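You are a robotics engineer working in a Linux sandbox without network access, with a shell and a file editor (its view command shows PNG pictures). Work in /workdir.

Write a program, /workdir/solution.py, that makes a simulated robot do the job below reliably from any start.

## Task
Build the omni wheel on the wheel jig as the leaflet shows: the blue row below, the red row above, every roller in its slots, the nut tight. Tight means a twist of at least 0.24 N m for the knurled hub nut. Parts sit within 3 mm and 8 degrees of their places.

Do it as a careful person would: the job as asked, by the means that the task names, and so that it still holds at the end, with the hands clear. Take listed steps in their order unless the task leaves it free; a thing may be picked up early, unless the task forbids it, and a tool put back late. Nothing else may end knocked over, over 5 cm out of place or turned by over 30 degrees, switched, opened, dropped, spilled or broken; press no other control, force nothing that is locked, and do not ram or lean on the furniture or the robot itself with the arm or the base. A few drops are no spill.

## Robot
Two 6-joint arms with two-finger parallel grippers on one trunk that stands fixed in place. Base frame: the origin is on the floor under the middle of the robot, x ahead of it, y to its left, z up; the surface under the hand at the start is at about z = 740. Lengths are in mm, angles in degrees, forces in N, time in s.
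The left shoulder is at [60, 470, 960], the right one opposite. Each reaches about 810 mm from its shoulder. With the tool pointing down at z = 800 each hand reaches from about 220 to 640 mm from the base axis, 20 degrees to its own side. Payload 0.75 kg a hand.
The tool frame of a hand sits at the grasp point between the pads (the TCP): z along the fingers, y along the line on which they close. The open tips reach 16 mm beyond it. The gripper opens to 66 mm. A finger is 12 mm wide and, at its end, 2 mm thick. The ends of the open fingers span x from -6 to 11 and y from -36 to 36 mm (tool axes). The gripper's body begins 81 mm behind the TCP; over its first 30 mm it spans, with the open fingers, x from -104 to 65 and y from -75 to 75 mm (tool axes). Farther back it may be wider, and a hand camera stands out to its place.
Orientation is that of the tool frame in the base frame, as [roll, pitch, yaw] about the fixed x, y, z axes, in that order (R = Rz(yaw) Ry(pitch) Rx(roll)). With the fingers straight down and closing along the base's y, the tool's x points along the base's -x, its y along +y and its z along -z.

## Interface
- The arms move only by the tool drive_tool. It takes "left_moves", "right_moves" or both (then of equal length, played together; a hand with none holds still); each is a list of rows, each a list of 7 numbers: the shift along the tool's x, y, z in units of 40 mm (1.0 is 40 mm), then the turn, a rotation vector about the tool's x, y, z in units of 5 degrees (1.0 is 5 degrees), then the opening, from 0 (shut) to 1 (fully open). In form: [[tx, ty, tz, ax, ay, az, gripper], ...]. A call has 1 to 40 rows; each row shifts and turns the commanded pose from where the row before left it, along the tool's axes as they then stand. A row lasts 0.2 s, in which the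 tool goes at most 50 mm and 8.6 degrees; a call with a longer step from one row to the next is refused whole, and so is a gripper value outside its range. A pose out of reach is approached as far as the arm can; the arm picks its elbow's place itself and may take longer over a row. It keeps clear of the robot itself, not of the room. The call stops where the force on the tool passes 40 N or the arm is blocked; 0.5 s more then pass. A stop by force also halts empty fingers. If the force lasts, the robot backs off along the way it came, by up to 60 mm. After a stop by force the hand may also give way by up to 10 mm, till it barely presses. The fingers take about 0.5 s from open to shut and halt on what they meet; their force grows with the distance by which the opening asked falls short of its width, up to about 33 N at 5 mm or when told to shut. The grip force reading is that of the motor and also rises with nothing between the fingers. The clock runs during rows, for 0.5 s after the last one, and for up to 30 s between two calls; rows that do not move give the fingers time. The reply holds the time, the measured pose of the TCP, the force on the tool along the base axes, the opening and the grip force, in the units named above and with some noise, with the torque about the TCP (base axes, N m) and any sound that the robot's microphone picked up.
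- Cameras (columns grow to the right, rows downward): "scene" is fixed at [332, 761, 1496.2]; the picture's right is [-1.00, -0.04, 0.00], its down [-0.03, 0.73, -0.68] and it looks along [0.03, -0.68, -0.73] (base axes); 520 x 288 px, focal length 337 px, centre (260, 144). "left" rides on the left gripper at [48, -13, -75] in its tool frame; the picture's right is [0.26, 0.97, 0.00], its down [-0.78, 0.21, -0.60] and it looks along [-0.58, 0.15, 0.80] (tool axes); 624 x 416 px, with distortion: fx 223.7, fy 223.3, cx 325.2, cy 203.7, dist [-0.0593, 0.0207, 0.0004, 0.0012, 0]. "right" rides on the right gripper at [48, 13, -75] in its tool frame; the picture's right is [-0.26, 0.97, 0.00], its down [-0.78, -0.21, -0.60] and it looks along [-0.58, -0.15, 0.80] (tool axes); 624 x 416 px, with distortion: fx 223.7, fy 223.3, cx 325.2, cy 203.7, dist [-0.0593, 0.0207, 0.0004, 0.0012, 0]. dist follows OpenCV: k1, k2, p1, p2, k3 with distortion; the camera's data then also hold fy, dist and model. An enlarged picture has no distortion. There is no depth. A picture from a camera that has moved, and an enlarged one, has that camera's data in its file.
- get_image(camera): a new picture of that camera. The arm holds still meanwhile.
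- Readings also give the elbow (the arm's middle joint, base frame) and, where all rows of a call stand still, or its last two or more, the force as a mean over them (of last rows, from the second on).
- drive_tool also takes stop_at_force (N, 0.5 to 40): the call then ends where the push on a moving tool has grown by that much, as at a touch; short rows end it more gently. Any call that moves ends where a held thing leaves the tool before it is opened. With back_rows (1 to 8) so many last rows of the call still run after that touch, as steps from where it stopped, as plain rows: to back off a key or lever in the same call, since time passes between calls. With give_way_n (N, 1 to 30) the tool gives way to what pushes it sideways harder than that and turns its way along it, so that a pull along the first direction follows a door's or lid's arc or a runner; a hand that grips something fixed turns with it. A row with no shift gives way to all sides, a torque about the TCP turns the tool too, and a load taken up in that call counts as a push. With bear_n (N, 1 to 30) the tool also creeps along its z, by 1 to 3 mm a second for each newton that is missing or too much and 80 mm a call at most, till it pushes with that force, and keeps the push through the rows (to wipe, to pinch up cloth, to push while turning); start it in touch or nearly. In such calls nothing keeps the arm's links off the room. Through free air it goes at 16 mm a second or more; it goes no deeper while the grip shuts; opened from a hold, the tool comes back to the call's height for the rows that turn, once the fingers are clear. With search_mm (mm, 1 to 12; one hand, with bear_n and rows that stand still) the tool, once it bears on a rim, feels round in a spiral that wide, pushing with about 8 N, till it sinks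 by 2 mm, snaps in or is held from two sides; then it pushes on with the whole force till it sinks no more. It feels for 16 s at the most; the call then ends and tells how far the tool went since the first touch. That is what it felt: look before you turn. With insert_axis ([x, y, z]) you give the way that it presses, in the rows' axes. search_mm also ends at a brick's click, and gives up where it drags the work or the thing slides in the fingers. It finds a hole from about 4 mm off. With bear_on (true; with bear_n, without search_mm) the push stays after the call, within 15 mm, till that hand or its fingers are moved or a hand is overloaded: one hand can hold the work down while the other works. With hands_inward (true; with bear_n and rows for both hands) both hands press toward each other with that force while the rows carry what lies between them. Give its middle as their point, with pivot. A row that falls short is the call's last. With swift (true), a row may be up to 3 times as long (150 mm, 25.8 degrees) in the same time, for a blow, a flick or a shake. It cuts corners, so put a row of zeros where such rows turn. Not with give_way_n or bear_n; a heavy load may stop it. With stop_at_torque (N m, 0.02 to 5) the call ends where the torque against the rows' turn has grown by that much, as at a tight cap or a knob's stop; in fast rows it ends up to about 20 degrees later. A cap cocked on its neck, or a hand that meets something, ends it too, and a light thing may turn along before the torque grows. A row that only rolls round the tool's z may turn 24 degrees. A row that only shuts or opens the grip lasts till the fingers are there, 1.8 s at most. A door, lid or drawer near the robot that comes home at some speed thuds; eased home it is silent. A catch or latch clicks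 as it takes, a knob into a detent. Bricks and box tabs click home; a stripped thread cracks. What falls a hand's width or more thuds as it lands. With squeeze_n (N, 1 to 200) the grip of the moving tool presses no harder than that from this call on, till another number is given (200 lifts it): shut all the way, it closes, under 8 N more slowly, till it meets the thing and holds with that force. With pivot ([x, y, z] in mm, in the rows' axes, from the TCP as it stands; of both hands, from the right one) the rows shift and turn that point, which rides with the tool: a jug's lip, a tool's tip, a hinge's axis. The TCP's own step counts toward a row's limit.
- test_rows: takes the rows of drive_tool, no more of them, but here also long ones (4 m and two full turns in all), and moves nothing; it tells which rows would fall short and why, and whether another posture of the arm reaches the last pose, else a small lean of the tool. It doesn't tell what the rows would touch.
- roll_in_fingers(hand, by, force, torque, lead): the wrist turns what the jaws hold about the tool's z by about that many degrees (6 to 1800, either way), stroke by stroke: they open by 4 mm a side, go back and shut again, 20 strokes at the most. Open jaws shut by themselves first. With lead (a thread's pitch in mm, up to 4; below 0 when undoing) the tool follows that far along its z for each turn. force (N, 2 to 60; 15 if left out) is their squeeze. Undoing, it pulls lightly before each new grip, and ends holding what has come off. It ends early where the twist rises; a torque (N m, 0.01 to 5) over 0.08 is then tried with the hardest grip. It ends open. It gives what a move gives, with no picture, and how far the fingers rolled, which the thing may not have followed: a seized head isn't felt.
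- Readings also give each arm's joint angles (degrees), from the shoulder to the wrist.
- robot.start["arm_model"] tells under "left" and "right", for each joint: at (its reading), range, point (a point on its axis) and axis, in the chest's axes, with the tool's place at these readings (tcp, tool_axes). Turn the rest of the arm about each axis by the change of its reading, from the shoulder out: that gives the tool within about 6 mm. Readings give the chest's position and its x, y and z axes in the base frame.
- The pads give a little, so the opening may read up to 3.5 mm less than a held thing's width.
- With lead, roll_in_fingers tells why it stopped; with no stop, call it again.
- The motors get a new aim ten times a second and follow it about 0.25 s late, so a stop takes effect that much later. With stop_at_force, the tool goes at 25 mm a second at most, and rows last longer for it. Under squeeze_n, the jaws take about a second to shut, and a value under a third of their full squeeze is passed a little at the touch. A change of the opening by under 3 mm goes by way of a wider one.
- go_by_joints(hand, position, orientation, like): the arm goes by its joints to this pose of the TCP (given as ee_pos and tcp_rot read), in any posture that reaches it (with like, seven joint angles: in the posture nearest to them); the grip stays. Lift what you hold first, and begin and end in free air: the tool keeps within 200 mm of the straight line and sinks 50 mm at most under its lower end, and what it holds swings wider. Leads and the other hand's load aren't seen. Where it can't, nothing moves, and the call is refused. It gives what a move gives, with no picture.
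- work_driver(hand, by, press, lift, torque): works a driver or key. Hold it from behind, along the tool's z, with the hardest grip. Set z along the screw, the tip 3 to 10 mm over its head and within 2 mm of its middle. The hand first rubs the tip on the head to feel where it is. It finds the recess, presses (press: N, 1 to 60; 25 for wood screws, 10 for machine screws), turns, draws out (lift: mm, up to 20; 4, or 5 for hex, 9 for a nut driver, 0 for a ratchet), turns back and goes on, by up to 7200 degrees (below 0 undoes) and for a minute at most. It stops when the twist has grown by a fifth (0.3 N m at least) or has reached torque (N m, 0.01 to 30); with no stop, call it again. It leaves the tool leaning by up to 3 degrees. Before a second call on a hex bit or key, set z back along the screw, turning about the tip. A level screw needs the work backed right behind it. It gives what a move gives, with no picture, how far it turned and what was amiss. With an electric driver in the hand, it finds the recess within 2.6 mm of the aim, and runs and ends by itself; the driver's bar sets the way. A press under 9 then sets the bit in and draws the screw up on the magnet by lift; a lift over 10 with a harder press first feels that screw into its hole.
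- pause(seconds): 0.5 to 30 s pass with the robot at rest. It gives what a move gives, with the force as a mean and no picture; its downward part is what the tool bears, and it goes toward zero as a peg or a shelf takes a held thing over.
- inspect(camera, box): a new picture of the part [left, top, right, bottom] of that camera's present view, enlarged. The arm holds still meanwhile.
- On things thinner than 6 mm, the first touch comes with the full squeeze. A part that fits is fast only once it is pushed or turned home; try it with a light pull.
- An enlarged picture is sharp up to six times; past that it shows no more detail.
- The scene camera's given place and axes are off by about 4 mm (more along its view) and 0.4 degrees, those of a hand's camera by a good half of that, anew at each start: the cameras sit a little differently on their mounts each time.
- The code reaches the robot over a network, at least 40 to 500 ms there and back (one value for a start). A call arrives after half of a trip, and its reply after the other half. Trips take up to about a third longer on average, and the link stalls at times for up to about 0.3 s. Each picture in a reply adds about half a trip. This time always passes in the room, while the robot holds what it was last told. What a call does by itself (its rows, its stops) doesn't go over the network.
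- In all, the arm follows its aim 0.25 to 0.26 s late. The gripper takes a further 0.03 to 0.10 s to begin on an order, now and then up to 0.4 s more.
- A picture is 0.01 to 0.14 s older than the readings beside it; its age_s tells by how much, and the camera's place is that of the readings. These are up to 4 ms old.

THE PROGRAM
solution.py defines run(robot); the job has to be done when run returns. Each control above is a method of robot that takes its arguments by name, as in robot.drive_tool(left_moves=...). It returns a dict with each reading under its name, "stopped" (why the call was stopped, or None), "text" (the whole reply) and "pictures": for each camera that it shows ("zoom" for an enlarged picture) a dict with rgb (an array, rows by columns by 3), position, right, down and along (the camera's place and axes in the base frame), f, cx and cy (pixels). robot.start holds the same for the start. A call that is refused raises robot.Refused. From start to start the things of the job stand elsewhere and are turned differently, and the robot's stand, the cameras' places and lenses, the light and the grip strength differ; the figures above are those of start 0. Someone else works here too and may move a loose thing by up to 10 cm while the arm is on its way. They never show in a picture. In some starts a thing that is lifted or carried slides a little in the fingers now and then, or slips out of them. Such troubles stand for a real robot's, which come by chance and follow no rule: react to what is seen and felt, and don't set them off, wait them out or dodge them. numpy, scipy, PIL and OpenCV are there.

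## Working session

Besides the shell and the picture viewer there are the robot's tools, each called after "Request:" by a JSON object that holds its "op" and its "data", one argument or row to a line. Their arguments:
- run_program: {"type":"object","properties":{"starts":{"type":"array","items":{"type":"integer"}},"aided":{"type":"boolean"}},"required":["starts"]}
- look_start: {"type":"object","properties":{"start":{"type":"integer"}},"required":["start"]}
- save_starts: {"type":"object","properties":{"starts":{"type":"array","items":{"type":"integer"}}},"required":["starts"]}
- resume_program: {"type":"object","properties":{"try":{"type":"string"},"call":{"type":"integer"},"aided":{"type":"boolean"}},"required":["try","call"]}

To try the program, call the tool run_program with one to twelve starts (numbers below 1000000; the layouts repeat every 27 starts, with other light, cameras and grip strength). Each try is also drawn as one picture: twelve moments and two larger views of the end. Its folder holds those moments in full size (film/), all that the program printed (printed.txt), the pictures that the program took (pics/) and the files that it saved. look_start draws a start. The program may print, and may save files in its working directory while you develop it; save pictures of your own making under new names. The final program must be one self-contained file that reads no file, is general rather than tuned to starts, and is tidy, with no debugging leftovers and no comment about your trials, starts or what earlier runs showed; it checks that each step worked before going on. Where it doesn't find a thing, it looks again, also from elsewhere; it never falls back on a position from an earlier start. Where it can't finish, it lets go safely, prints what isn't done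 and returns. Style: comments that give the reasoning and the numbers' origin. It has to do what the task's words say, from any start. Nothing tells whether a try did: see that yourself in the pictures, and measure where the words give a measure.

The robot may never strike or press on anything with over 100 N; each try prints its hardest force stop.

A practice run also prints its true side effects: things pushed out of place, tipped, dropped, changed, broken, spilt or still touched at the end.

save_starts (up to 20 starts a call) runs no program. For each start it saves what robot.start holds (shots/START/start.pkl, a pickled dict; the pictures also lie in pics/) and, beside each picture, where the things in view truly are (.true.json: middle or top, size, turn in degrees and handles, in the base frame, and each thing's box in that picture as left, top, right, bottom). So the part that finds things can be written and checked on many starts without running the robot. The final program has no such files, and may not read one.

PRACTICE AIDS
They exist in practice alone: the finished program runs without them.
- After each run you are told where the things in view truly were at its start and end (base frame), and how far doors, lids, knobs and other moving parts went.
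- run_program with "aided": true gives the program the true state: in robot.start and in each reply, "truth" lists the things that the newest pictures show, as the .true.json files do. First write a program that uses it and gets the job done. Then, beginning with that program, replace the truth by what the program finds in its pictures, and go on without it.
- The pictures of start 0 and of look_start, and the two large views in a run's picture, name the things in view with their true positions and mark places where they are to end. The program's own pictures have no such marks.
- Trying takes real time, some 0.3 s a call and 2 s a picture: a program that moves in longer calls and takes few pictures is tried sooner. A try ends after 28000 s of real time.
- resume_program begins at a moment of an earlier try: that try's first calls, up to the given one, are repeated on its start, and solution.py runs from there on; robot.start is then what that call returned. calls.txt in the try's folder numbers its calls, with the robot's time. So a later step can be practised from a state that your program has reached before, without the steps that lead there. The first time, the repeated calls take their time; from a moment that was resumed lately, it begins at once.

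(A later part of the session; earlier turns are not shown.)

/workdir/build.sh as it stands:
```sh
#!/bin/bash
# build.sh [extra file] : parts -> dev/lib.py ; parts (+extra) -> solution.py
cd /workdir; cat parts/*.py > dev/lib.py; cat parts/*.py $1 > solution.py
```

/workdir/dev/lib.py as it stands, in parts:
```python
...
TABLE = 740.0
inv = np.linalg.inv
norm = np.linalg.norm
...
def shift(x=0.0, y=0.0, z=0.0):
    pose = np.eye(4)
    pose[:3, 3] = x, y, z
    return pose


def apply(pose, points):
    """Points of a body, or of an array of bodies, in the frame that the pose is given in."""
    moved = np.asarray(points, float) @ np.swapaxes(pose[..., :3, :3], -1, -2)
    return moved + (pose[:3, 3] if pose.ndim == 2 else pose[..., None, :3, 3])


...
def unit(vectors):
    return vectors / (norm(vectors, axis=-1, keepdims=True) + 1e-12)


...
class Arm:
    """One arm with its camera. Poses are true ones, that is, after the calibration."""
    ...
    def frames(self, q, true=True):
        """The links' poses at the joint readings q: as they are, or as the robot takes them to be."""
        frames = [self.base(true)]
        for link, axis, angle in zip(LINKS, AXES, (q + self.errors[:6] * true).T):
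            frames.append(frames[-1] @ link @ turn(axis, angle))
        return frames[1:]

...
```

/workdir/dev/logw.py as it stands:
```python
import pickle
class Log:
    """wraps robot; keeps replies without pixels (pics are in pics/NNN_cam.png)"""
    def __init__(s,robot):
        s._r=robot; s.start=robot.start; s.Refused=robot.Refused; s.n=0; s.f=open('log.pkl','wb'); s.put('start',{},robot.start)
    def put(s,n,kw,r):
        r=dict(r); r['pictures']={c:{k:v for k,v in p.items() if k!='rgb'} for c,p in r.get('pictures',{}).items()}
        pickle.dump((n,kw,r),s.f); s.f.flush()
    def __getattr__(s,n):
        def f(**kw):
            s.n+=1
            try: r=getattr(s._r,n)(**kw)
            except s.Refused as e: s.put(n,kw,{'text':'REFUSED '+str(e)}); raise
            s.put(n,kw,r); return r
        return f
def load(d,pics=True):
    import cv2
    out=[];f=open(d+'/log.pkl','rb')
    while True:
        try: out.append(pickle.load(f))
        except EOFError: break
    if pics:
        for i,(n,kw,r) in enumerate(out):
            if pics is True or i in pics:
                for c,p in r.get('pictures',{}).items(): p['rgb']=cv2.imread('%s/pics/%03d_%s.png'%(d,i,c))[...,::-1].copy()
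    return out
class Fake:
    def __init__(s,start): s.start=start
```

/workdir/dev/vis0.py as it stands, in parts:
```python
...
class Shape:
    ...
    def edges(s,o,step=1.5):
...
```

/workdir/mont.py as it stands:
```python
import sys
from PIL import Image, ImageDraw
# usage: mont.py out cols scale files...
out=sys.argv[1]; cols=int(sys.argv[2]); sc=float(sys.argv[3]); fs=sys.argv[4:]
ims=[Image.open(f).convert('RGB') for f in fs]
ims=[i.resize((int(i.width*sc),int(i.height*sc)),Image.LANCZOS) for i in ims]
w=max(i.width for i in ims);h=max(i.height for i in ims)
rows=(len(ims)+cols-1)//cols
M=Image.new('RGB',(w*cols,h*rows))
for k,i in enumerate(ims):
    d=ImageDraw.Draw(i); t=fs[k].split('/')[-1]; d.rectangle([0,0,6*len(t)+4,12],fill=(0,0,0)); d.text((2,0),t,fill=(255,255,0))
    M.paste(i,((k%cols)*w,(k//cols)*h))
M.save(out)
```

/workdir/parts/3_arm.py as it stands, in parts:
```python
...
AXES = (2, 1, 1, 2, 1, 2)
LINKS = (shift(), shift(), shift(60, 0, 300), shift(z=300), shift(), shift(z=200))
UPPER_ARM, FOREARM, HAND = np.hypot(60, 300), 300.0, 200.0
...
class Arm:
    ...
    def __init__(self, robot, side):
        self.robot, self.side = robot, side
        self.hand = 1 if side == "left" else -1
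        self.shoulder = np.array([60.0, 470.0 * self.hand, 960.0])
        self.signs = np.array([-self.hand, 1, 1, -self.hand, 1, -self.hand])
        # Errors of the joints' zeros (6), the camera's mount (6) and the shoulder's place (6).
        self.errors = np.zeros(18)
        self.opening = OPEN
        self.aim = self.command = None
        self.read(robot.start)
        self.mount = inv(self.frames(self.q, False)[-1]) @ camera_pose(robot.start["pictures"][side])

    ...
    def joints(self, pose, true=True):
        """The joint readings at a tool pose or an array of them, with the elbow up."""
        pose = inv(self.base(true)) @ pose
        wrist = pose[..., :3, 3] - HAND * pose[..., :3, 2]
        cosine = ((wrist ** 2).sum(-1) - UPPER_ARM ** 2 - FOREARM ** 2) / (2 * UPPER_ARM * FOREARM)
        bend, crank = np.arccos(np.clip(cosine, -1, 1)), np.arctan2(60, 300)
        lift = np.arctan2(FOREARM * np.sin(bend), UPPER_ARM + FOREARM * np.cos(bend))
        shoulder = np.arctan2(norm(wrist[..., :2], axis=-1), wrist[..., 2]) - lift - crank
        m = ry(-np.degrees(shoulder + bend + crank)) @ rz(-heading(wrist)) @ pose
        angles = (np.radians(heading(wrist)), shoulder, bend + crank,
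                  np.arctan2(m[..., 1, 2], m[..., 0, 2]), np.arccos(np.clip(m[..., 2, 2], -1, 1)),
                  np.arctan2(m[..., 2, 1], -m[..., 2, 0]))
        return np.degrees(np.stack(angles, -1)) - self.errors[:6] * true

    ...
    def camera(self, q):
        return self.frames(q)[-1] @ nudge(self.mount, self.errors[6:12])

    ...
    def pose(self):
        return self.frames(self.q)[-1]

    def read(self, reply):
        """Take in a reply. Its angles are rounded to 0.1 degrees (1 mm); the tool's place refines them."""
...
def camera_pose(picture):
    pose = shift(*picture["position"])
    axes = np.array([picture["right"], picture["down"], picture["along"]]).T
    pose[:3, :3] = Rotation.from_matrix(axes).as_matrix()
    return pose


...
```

```bash
cd /workdir && python3 - <<'E'
import sys,pickle;sys.path.insert(0,'/workdir/dev')
import lib
from lib import *
from logw import *
from scipy.optimize import least_squares
np.set_printoptions(precision=3,suppress=True,linewidth=200)
R=[r for s in (0,1,3) for n,kw,r in load(f'runs/014_start{s}',False) if n in('pause',)]
a=Arm(Fake(load('runs/014_start1',False)[0][2]),'left')
R=[r for r in R if abs(r['left_joint angles'][6])>2]
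Q=np.array([np.delete(r['left_joint angles'],2)*a.signs for r in R]);P=np.array([r['left_ee_pos'] for r in R]);E=np.array([r['left_elbow'] for r in R])
def f(x):
    lib.LINKS=(shift(),shift(),shift(x[0],0,x[1]),shift(z=x[2]),shift(),shift(x[4],x[5],x[3]));a.shoulder=x[6:9]
    F=a.frames(Q);return np.r_[(F[-1][:,:3,3]-P).ravel(),(F[2][:,:3,3]-E).ravel()]
s=least_squares(f,[60,300,300,200,0,0,60,470,960.]);print(s.x,s.fun.reshape(2,-1).std(1),np.sqrt(np.diag(inv(s.jac.T@s.jac)))*s.fun.std())
E
python3 mont.py /tmp/m1.png 6 0.42 $(ls runs/014_start2/pics/*zoom.png | tail -24)
```

```text
[ 59.748 300.39  300.274 199.669   0.098  -0.168  59.576 470.374 959.682] [0.313 1.586] [0.353 0.519 0.641 0.305 0.612 0.241 0.27  0.21  0.552]
```

View /tmp/m1.png

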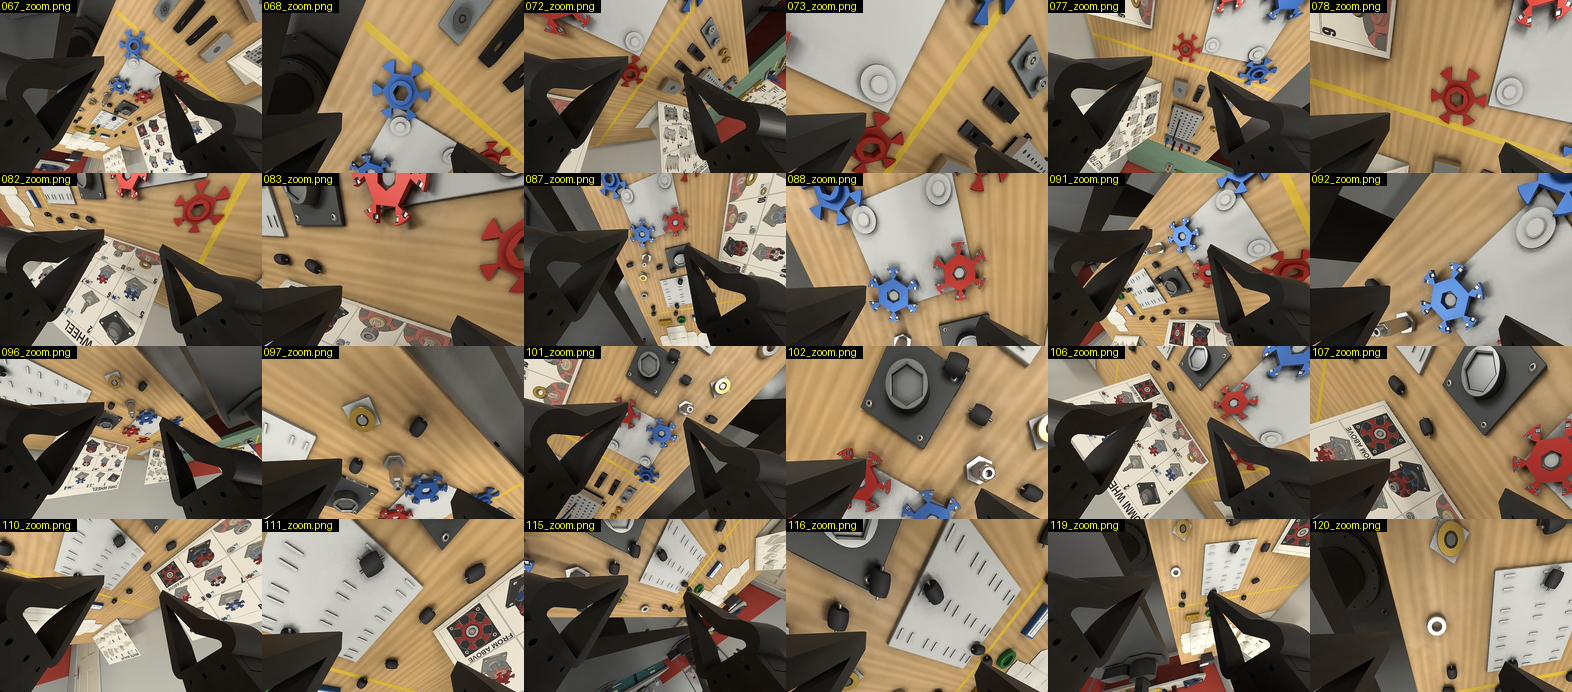

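```bash
cd /workdir && sed -i 's/LINKS = (shift(), shift(), shift(60, 0, 300), shift(z=300), shift(), shift(z=200))/CRANK, FOREARM, HAND = 59.55, 300.0, 199.75\nLINKS = (shift(), shift(), shift(CRANK, 0, 300), shift(z=FOREARM), shift(), shift(z=HAND))/; s/^UPPER_ARM, FOREARM, HAND = .*/UPPER_ARM = np.hypot(CRANK, 300)/; s/np.arctan2(60, 300)/np.arctan2(CRANK, 300)/' parts/3_arm.py
cat > parts/2_shapes.py <<'E'


# -------------------------------------------------------------------- shapes

class Shape:
    """A union of convex solids, each given by its corners."""

    def __init__(self, solids):
        planes, self.first, edges = [], [], []
        for corners in solids:
            hull = ConvexHull(corners)
            self.first.append(len(planes))
            planes += list(np.unique(hull.equations.round(4), axis=0))
            normals = hull.equations[:, :3]
            for (i, k), j in np.ndenumerate(hull.neighbors):
                if i < j and normals[i] @ normals[j] < 0.99999:
                    edges.append([*corners[np.delete(hull.simplices[i], k)], normals[i], normals[j]])
        self.solids, self.planes, self.edges = solids, np.array(planes), np.array(edges)

    def hit(self, eye, rays):
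        """How many times its own length each ray runs till it meets the shape (inf: never)."""
        slope = rays @ self.planes[:, :3].T + 1e-12
        run = -(self.planes[:, :3] @ eye + self.planes[:, 3]) / slope
        enter = np.maximum.reduceat(np.where(slope < 0, run, -np.inf), self.first, axis=1)
        leave = np.minimum.reduceat(np.where(slope > 0, run, np.inf), self.first, axis=1)
        return np.where((enter < leave) & (leave > 0), enter, np.inf).min(1)


def box(xs, ys, zs):
    return np.array(list(itertools.product(xs, ys, zs)), float)


def finger(side, width):
    corners = np.r_[box((-4, 5), (0, 2), (16,)), box((-24, 30), (0, 20), (-50,))]
    return (corners + [0, width / 2, 0]) * [1, side, 1]
E
cat > parts/4_vision.py <<'E'


# -------------------------------------------------------------------- seeing

def sample(image, pixels):
    """The image between its pixels; 0 outside of it."""
    flat = np.ascontiguousarray(pixels, np.float32).reshape(-1, 2)
    padded = np.resize(flat, (len(flat) // 1000 + 1, 1000, 2))     # remap takes no longer sides than 32767
    values = cv2.remap(image, padded, None, cv2.INTER_LINEAR)
    return values.reshape(padded.size // 2, -1)[:len(flat)].reshape(pixels.shape[:-1] + image.shape[2:])


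class View:
    """An enlarged (so undistorted) picture of a hand camera, with the posture that it was taken in."""

    def __init__(self, arm, picture):
        self.arm, self.rgb, self.f = arm, picture["rgb"], picture["f"]
        self.centre = np.array([picture["cx"], picture["cy"]]) - 0.5
        self.q = arm.joints(camera_pose(picture) @ inv(arm.mount), False)
        self.update()
        # The pixels that the hand's own fingers leave free.
        self.free = np.zeros(self.rgb.shape[:2], np.uint8)
        self.free[3:-3, 3:-3] = 1
        for side in (-1, 1):
            corners = self.pixels(apply(arm.frames(self.q)[-1], finger(side, arm.width)))
            outline = cv2.convexHull(corners.round().astype(np.int32))
            cv2.fillConvexPoly(self.free, outline, 0)
            cv2.polylines(self.free, [outline], True, 0, int(self.f / 40))

    def update(self):
        self.pose = self.arm.camera(self.q)
        self.eye = self.pose[:3, 3]

    def pixels(self, points):
        local = (points - self.eye) @ self.pose[:3, :3]
        return local[..., :2] / np.maximum(local[..., 2:], 1) * self.f + self.centre

    def rays(self, pixels):
        return (pixels - self.centre) / self.f @ self.pose[:3, :2].T + self.pose[:3, 2]

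    def on_level(self, pixels, z):
        rays = self.rays(pixels)
        return self.eye + rays * (z - self.eye[2]) / rays[..., 2:]

    def from_above(self, grid):
        """The picture as if seen from straight above on a level grid, and where it shows that grid."""
        pixels = self.pixels(grid)
        steep = norm(grid[..., :2] - self.eye[:2], axis=-1) < 1.5 * (self.eye[2] - grid[..., 2])
        return sample(self.rgb, pixels), (sample(self.free, pixels) > 0) & steep


BENCH = (240, 760, -520, 660)


def level_grid(area, z, step):
    x, y = np.meshgrid(np.arange(area[0], area[1], step), np.arange(area[2], area[3], step))
    return np.dstack([x, y, np.full(x.shape, z)]).astype(np.float32)


ERROR_SIZE = np.array([2, 2, 2, 3, 3, 3, 2, 2, 2, 0.25, 0.25, 0.25, 0.5, 0.5, 0.5, 0.4, 0.4, 0.01])


def calibrate_roughly(arms, views):
    """Fit the arms' errors so that the features of the table fall together in all views."""
    grid, sift, found = level_grid(BENCH, TABLE + 10, 1.25), cv2.SIFT_create(500, contrastThreshold=0.02), []
    for view in views:
        image, shown = view.from_above(grid)
        spots, marks = sift.detectAndCompute(image[..., 1].copy(), cv2.erode(shown.astype(np.uint8), np.ones((13, 13))))
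        if len(spots) > 2:
            places = sample(grid, np.array([spot.pt for spot in spots]))
            found.append((views.index(view), places, marks, np.array([spot.angle for spot in spots])))
    pairs, rays = [], []
    for (i, here, marks, angles), (j, there, others, turns) in itertools.combinations(found, 2):
        apart = np.sqrt(np.maximum((marks ** 2).sum(1)[:, None] + (others ** 2).sum(1) - 2 * marks @ others.T, 0))
        apart[norm(here[:, None] - there, axis=2) > 90] = 400
        apart[np.cos(np.radians(angles[:, None] - turns)) < 0.9] = 400
        for a, (b, second) in enumerate(np.argsort(apart, axis=1)[:, :2]):
            if apart[a, b] < min(230, 0.7 * apart[a, second]):
                pairs.append((i, j))
                rays.append((apply(inv(views[i].pose), here[a]), apply(inv(views[j].pose), there[b])))
    pairs, rays = np.array(pairs), np.array(rays)

    def misses(errors):
        for arm, own in zip(arms, errors.reshape(2, -1)):
            arm.errors = own * ERROR_SIZE
        for view in views:
            view.update()
        poses = np.array([view.pose for view in views])[pairs]
        slopes = np.einsum("nkij,nkj->nki", poses[..., :3, :3], rays)
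        slopes /= slopes[..., 2:]
        places = poses[..., :3, 3] + slopes * (TABLE + 10 - poses[..., 2:3, 3])
        miss, parallax = places[:, 0] - places[:, 1], slopes[:, 0] - slopes[:, 1]
        # A feature may lie some 10 mm above or below the grid, which shifts it along the parallax.
        along = (miss * unit(parallax)).sum(1) / np.hypot(1, 10 * norm(parallax, axis=1))
        return np.c_[along, np.cross(miss, unit(parallax))[:, 2]]

    errors = np.zeros(2 * len(ERROR_SIZE))
    for scale in (20, 10, 6, 4, 3, 2, 1.5, 1.2, 1, 1):
        miss = misses(errors)
        slope = np.array([(misses(errors + 0.01 * one) - miss).ravel() / 0.01 for one in np.eye(len(errors))])
        weight = np.repeat(1 / (scale ** 2 + (miss ** 2).sum(1)), 2) / 3
        errors -= np.linalg.solve(slope * weight @ slope.T + np.eye(len(errors)), slope * weight @ miss.ravel() + errors)
    miss = norm(misses(errors), axis=1)
    return len(miss), np.median(miss)
E
cat > dev/off.py <<'E'
import sys,pickle,time,json,glob;sys.path.insert(0,'/workdir/dev')
import lib
from lib import *
from logw import *
np.set_printoptions(precision=2,suppress=True,linewidth=200)
def replay(d,pics=True):
    L=load(d,pics);arms={s:Arm(Fake(L[0][2]),s) for s in('left','right')};views=[]
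    for i,(n,kw,r) in enumerate(L):
        if n=='inspect' and kw['camera'] in arms:
            if 'rgb' in r['pictures']['zoom']:
                v=View(arms[kw['camera']],r['pictures']['zoom']);v.n=i;v.truth=r.get('truth');views.append(v)
        elif 'left_ee_pos' in r:
            for a in arms.values(): a.read(r)
    return list(arms.values()),views,L
def truth(s):
    D={}
    for f in glob.glob(f'/workdir/shots/{s%27}/pics/*.true.json'):
        for t in json.load(open(f))['things']: D[(t['name'],tuple(t['centre']))]=t
    return list(D.values())
def save(name,im): cv2.imwrite(name,np.ascontiguousarray(im[...,::-1]))
def tile(ims,cols,sc=1):
    h=max(i.shape[0] for i in ims);w=max(i.shape[1] for i in ims);M=np.zeros((h*((len(ims)+cols-1)//cols),w*cols,3),np.uint8)
    for k,i in enumerate(ims): M[k//cols*h:k//cols*h+i.shape[0],k%cols*w:k%cols*w+i.shape[1]]=i
    return cv2.resize(M,None,fx=sc,fy=sc,interpolation=cv2.INTER_AREA)
def mosaic(views,z=748,step=1.5):
    g=level_grid(BENCH,z,step);S=[]
    for v in views:
        im,ok=v.from_above(g);im=im.astype(np.float32);im[~ok]=np.nan;S.append(im)
    import warnings;warnings.simplefilter('ignore')
    return np.nan_to_num(np.nanmedian(S,0)).astype(np.uint8)[::-1]
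E
./build.sh; cat > /tmp/a.py <<'E'
import sys;sys.path.insert(0,'/workdir/dev')
from off import *
ims=[];E={}
for s in (0,1,2,3,4,5,8,14):
    arms,views,L=replay(f'runs/014_start{s}');t=time.time()
    print(s,calibrate_roughly(arms,views[::2]),time.time()-t)
    for a in arms: print('  ',a.errors)
    E[s]=[a.errors for a in arms]
    ims.append(mosaic(views[::2]))
save('/tmp/m1.png',tile(ims,4));pickle.dump(E,open('dev/rough.pkl','wb'))
E
OMP_NUM_THREADS=1 python3 /tmp/a.py
```

```text
[ WARN:0@0.190] global loadsave.cpp:275 findDecoder imread_('runs/014_start0/pics/005_zoom.png'): can't open/read file: check file path/integrity
Traceback (most recent call last):
  File "/tmp/a.py", line 5, in <module>
    arms,views,L=replay(f'runs/014_start{s}');t=time.time()
                 ~~~~~~^^^^^^^^^^^^^^^^^^^^^^
  File "/workdir/dev/off.py", line 7, in replay
    L=load(d,pics);arms={s:Arm(Fake(L[0][2]),s) for s in('left','right')};views=[]
  File "/workdir/dev/logw.py", line 25, in load
    for c,p in r.get('pictures',{}).items(): p['rgb']=cv2.imread('%s/pics/%03d_%s.png'%(d,i,c))[...,::-1].copy()
                                                      ~~~~~~~~~~~~~~~~~~~~~~~~~~~~~~~~~~~~~~~~~^^^^^^^^^^
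TypeError: 'NoneType' object is not subscriptable
```

View /tmp/m1.png

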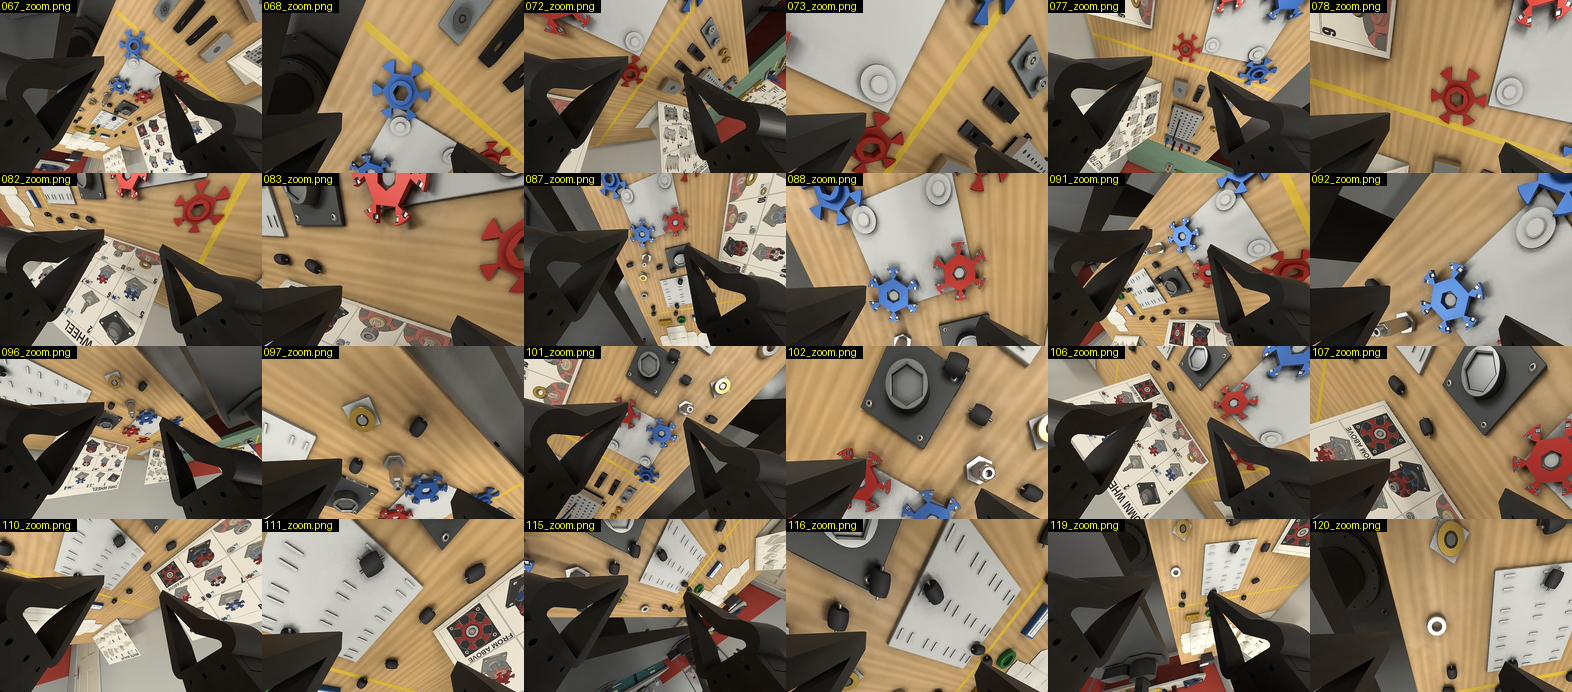

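```bash
cd /workdir && head -8 runs/014_start0/calls.txt | cut -c1-150; python3 - <<'E'
import re
s=open('/workdir/dev/logw.py').read()
s=s.replace("""        for i,(n,kw,r) in enumerate(out):
            if pics is True or i in pics:
                for c,p in r.get('pictures',{}).items(): p['rgb']=cv2.imread('%s/pics/%03d_%s.png'%(d,i,c))[...,::-1].copy()
""","""        import glob
        F=sorted(glob.glob(d+'/pics/*_zoom.png'),key=lambda f:int(f.split('/')[-1].split('_')[0]))
        Z=[(i,r['pictures']['zoom']) for i,(n,kw,r) in enumerate(out) if n=='inspect' and 'zoom' in r['pictures']]
        if F and F[0].split('/')[-1].startswith('000'): F=F[1:]
        for (i,p),f in zip(Z,F):
            p['file']=f
            if pics is True or i in pics: p['rgb']=cv2.imread(f)[...,::-1].copy()
""")
open('/workdir/dev/logw.py','w').write(s)
E
rm /tmp/m1.png; OMP_NUM_THREADS=1 python3 /tmp/a.py
```

```text
1 1.6 s go_by_joints
2 3.1 s go_by_joints
3 6.7 s drive_tool
4 7.7 s pause
5 7.8 s inspect
6 7.8 s inspect
7 14.8 s drive_tool
8 15.9 s pause
0 (1085, np.float64(1.3952995921649116)) 3.282182216644287
   [-0.01  0.02  0.06  1.11  0.44  2.55  0.79 -3.22 -0.69  0.02 -0.08  0.06 -0.    0.04  0.18  0.33 -0.31 -0.  ]
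   [ 0.12  0.15 -0.42  0.54 -0.94 -2.82  0.47 -1.18 -0.84 -0.01  0.12 -0.01  0.   -0.04 -0.01  0.14  0.04  0.  ]
1 (1310, np.float64(1.1876223228193625)) 3.3813905715942383
   [ 0.73  0.26  0.08 -3.46 -0.93  1.42  0.71  1.03  1.9  -0.19 -0.16 -0.01  0.    0.13  0.1   0.   -0.69  0.  ]
   [-0.1   0.28  0.24 -1.33  0.87 -3.06  3.79 -0.77 -2.66  0.05 -0.16  0.   -0.   -0.13  0.38 -0.38 -0.73 -0.  ]
2 (1030, np.float64(1.1022520753523866)) 3.229343891143799
   [ 0.58 -0.39 -0.05 -2.2  -0.01  0.11  0.31  2.09 -1.89 -0.08  0.22 -0.03  0.    0.04  0.03 -0.05  0.05  0.  ]
   [-0.42  0.07  0.06  0.88  0.38 -5.19 -2.8   1.61  1.41  0.03 -0.41 -0.07 -0.   -0.04  0.17 -0.03 -0.5  -0.  ]
3 (1066, np.float64(1.8328595192541968)) 3.292288064956665
   [-0.73  1.11 -0.91  1.24 -0.98  0.65 -0.49 -0.33  1.25 -0.07 -0.08  0.01  0.   -0.12  0.03 -0.12  0.08 -0.  ]
   [ 1.3   0.23 -0.29 -4.35 -0.4   4.66  0.19 -1.39 -2.28 -0.05 -0.03  0.05 -0.    0.12  0.02  0.    0.54  0.  ]
4 (1072, np.float64(1.478214311153614)) 3.3954381942749023
   [ 0.18  0.03  0.59  0.39  0.14 -1.34 -1.48 -0.5  -1.76 -0.04 -0.08  0.    0.   -0.07  0.   -0.1  -0.07  0.  ]
   [ 0.62  0.05 -0.24 -0.16 -1.17  0.47  0.73 -0.35  0.29  0.   -0.3   0.01 -0.    0.07  0.09  0.08  0.41  0.  ]
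5 (963, np.float64(1.7531481177075259)) 3.4634850025177
   [-0.73 -0.21  0.06  3.37  2.28 -1.64 -0.2  -0.02 -1.3  -0.07 -0.02 -0.01 -0.   -0.07  0.04  0.2   0.24 -0.  ]
   [ 0.1  -0.12  0.77  0.85 -0.96  0.2  -3.88 -0.49  6.58  0.09 -0.05 -0.01  0.    0.07  0.06 -0.03 -0.17  0.  ]
8 (1036, np.float64(1.630690463370957)) 3.3920347690582275
   [-2.29  0.28 -0.77  5.25 -2.77 -2.2   2.43 -2.54  0.79  0.1   0.01  0.01 -0.01 -0.18 -0.07  0.09  0.38 -0.  ]
   [-0.89 -0.53 -0.25  0.72 -0.17 -3.03 -2.04 -0.6  -0.94  0.13 -0.22 -0.02  0.01  0.18  0.02 -0.06  0.65 -0.  ]
14 (1028, np.float64(1.3640681527115261)) 3.149263858795166
   [ 1.41  0.44  0.05 -4.13  0.75 -0.24 -0.25 -0.69  2.59 -0.17 -0.01  0.01  0.    0.42  0.15  0.01 -0.77  0.  ]
   [-0.97 -0.11  0.06  2.85  0.61 -0.7  -3.08 -0.67  4.58 -0.09 -0.08 -0.01 -0.   -0.42  0.11 -0.35 -0.26 -0.  ]
```

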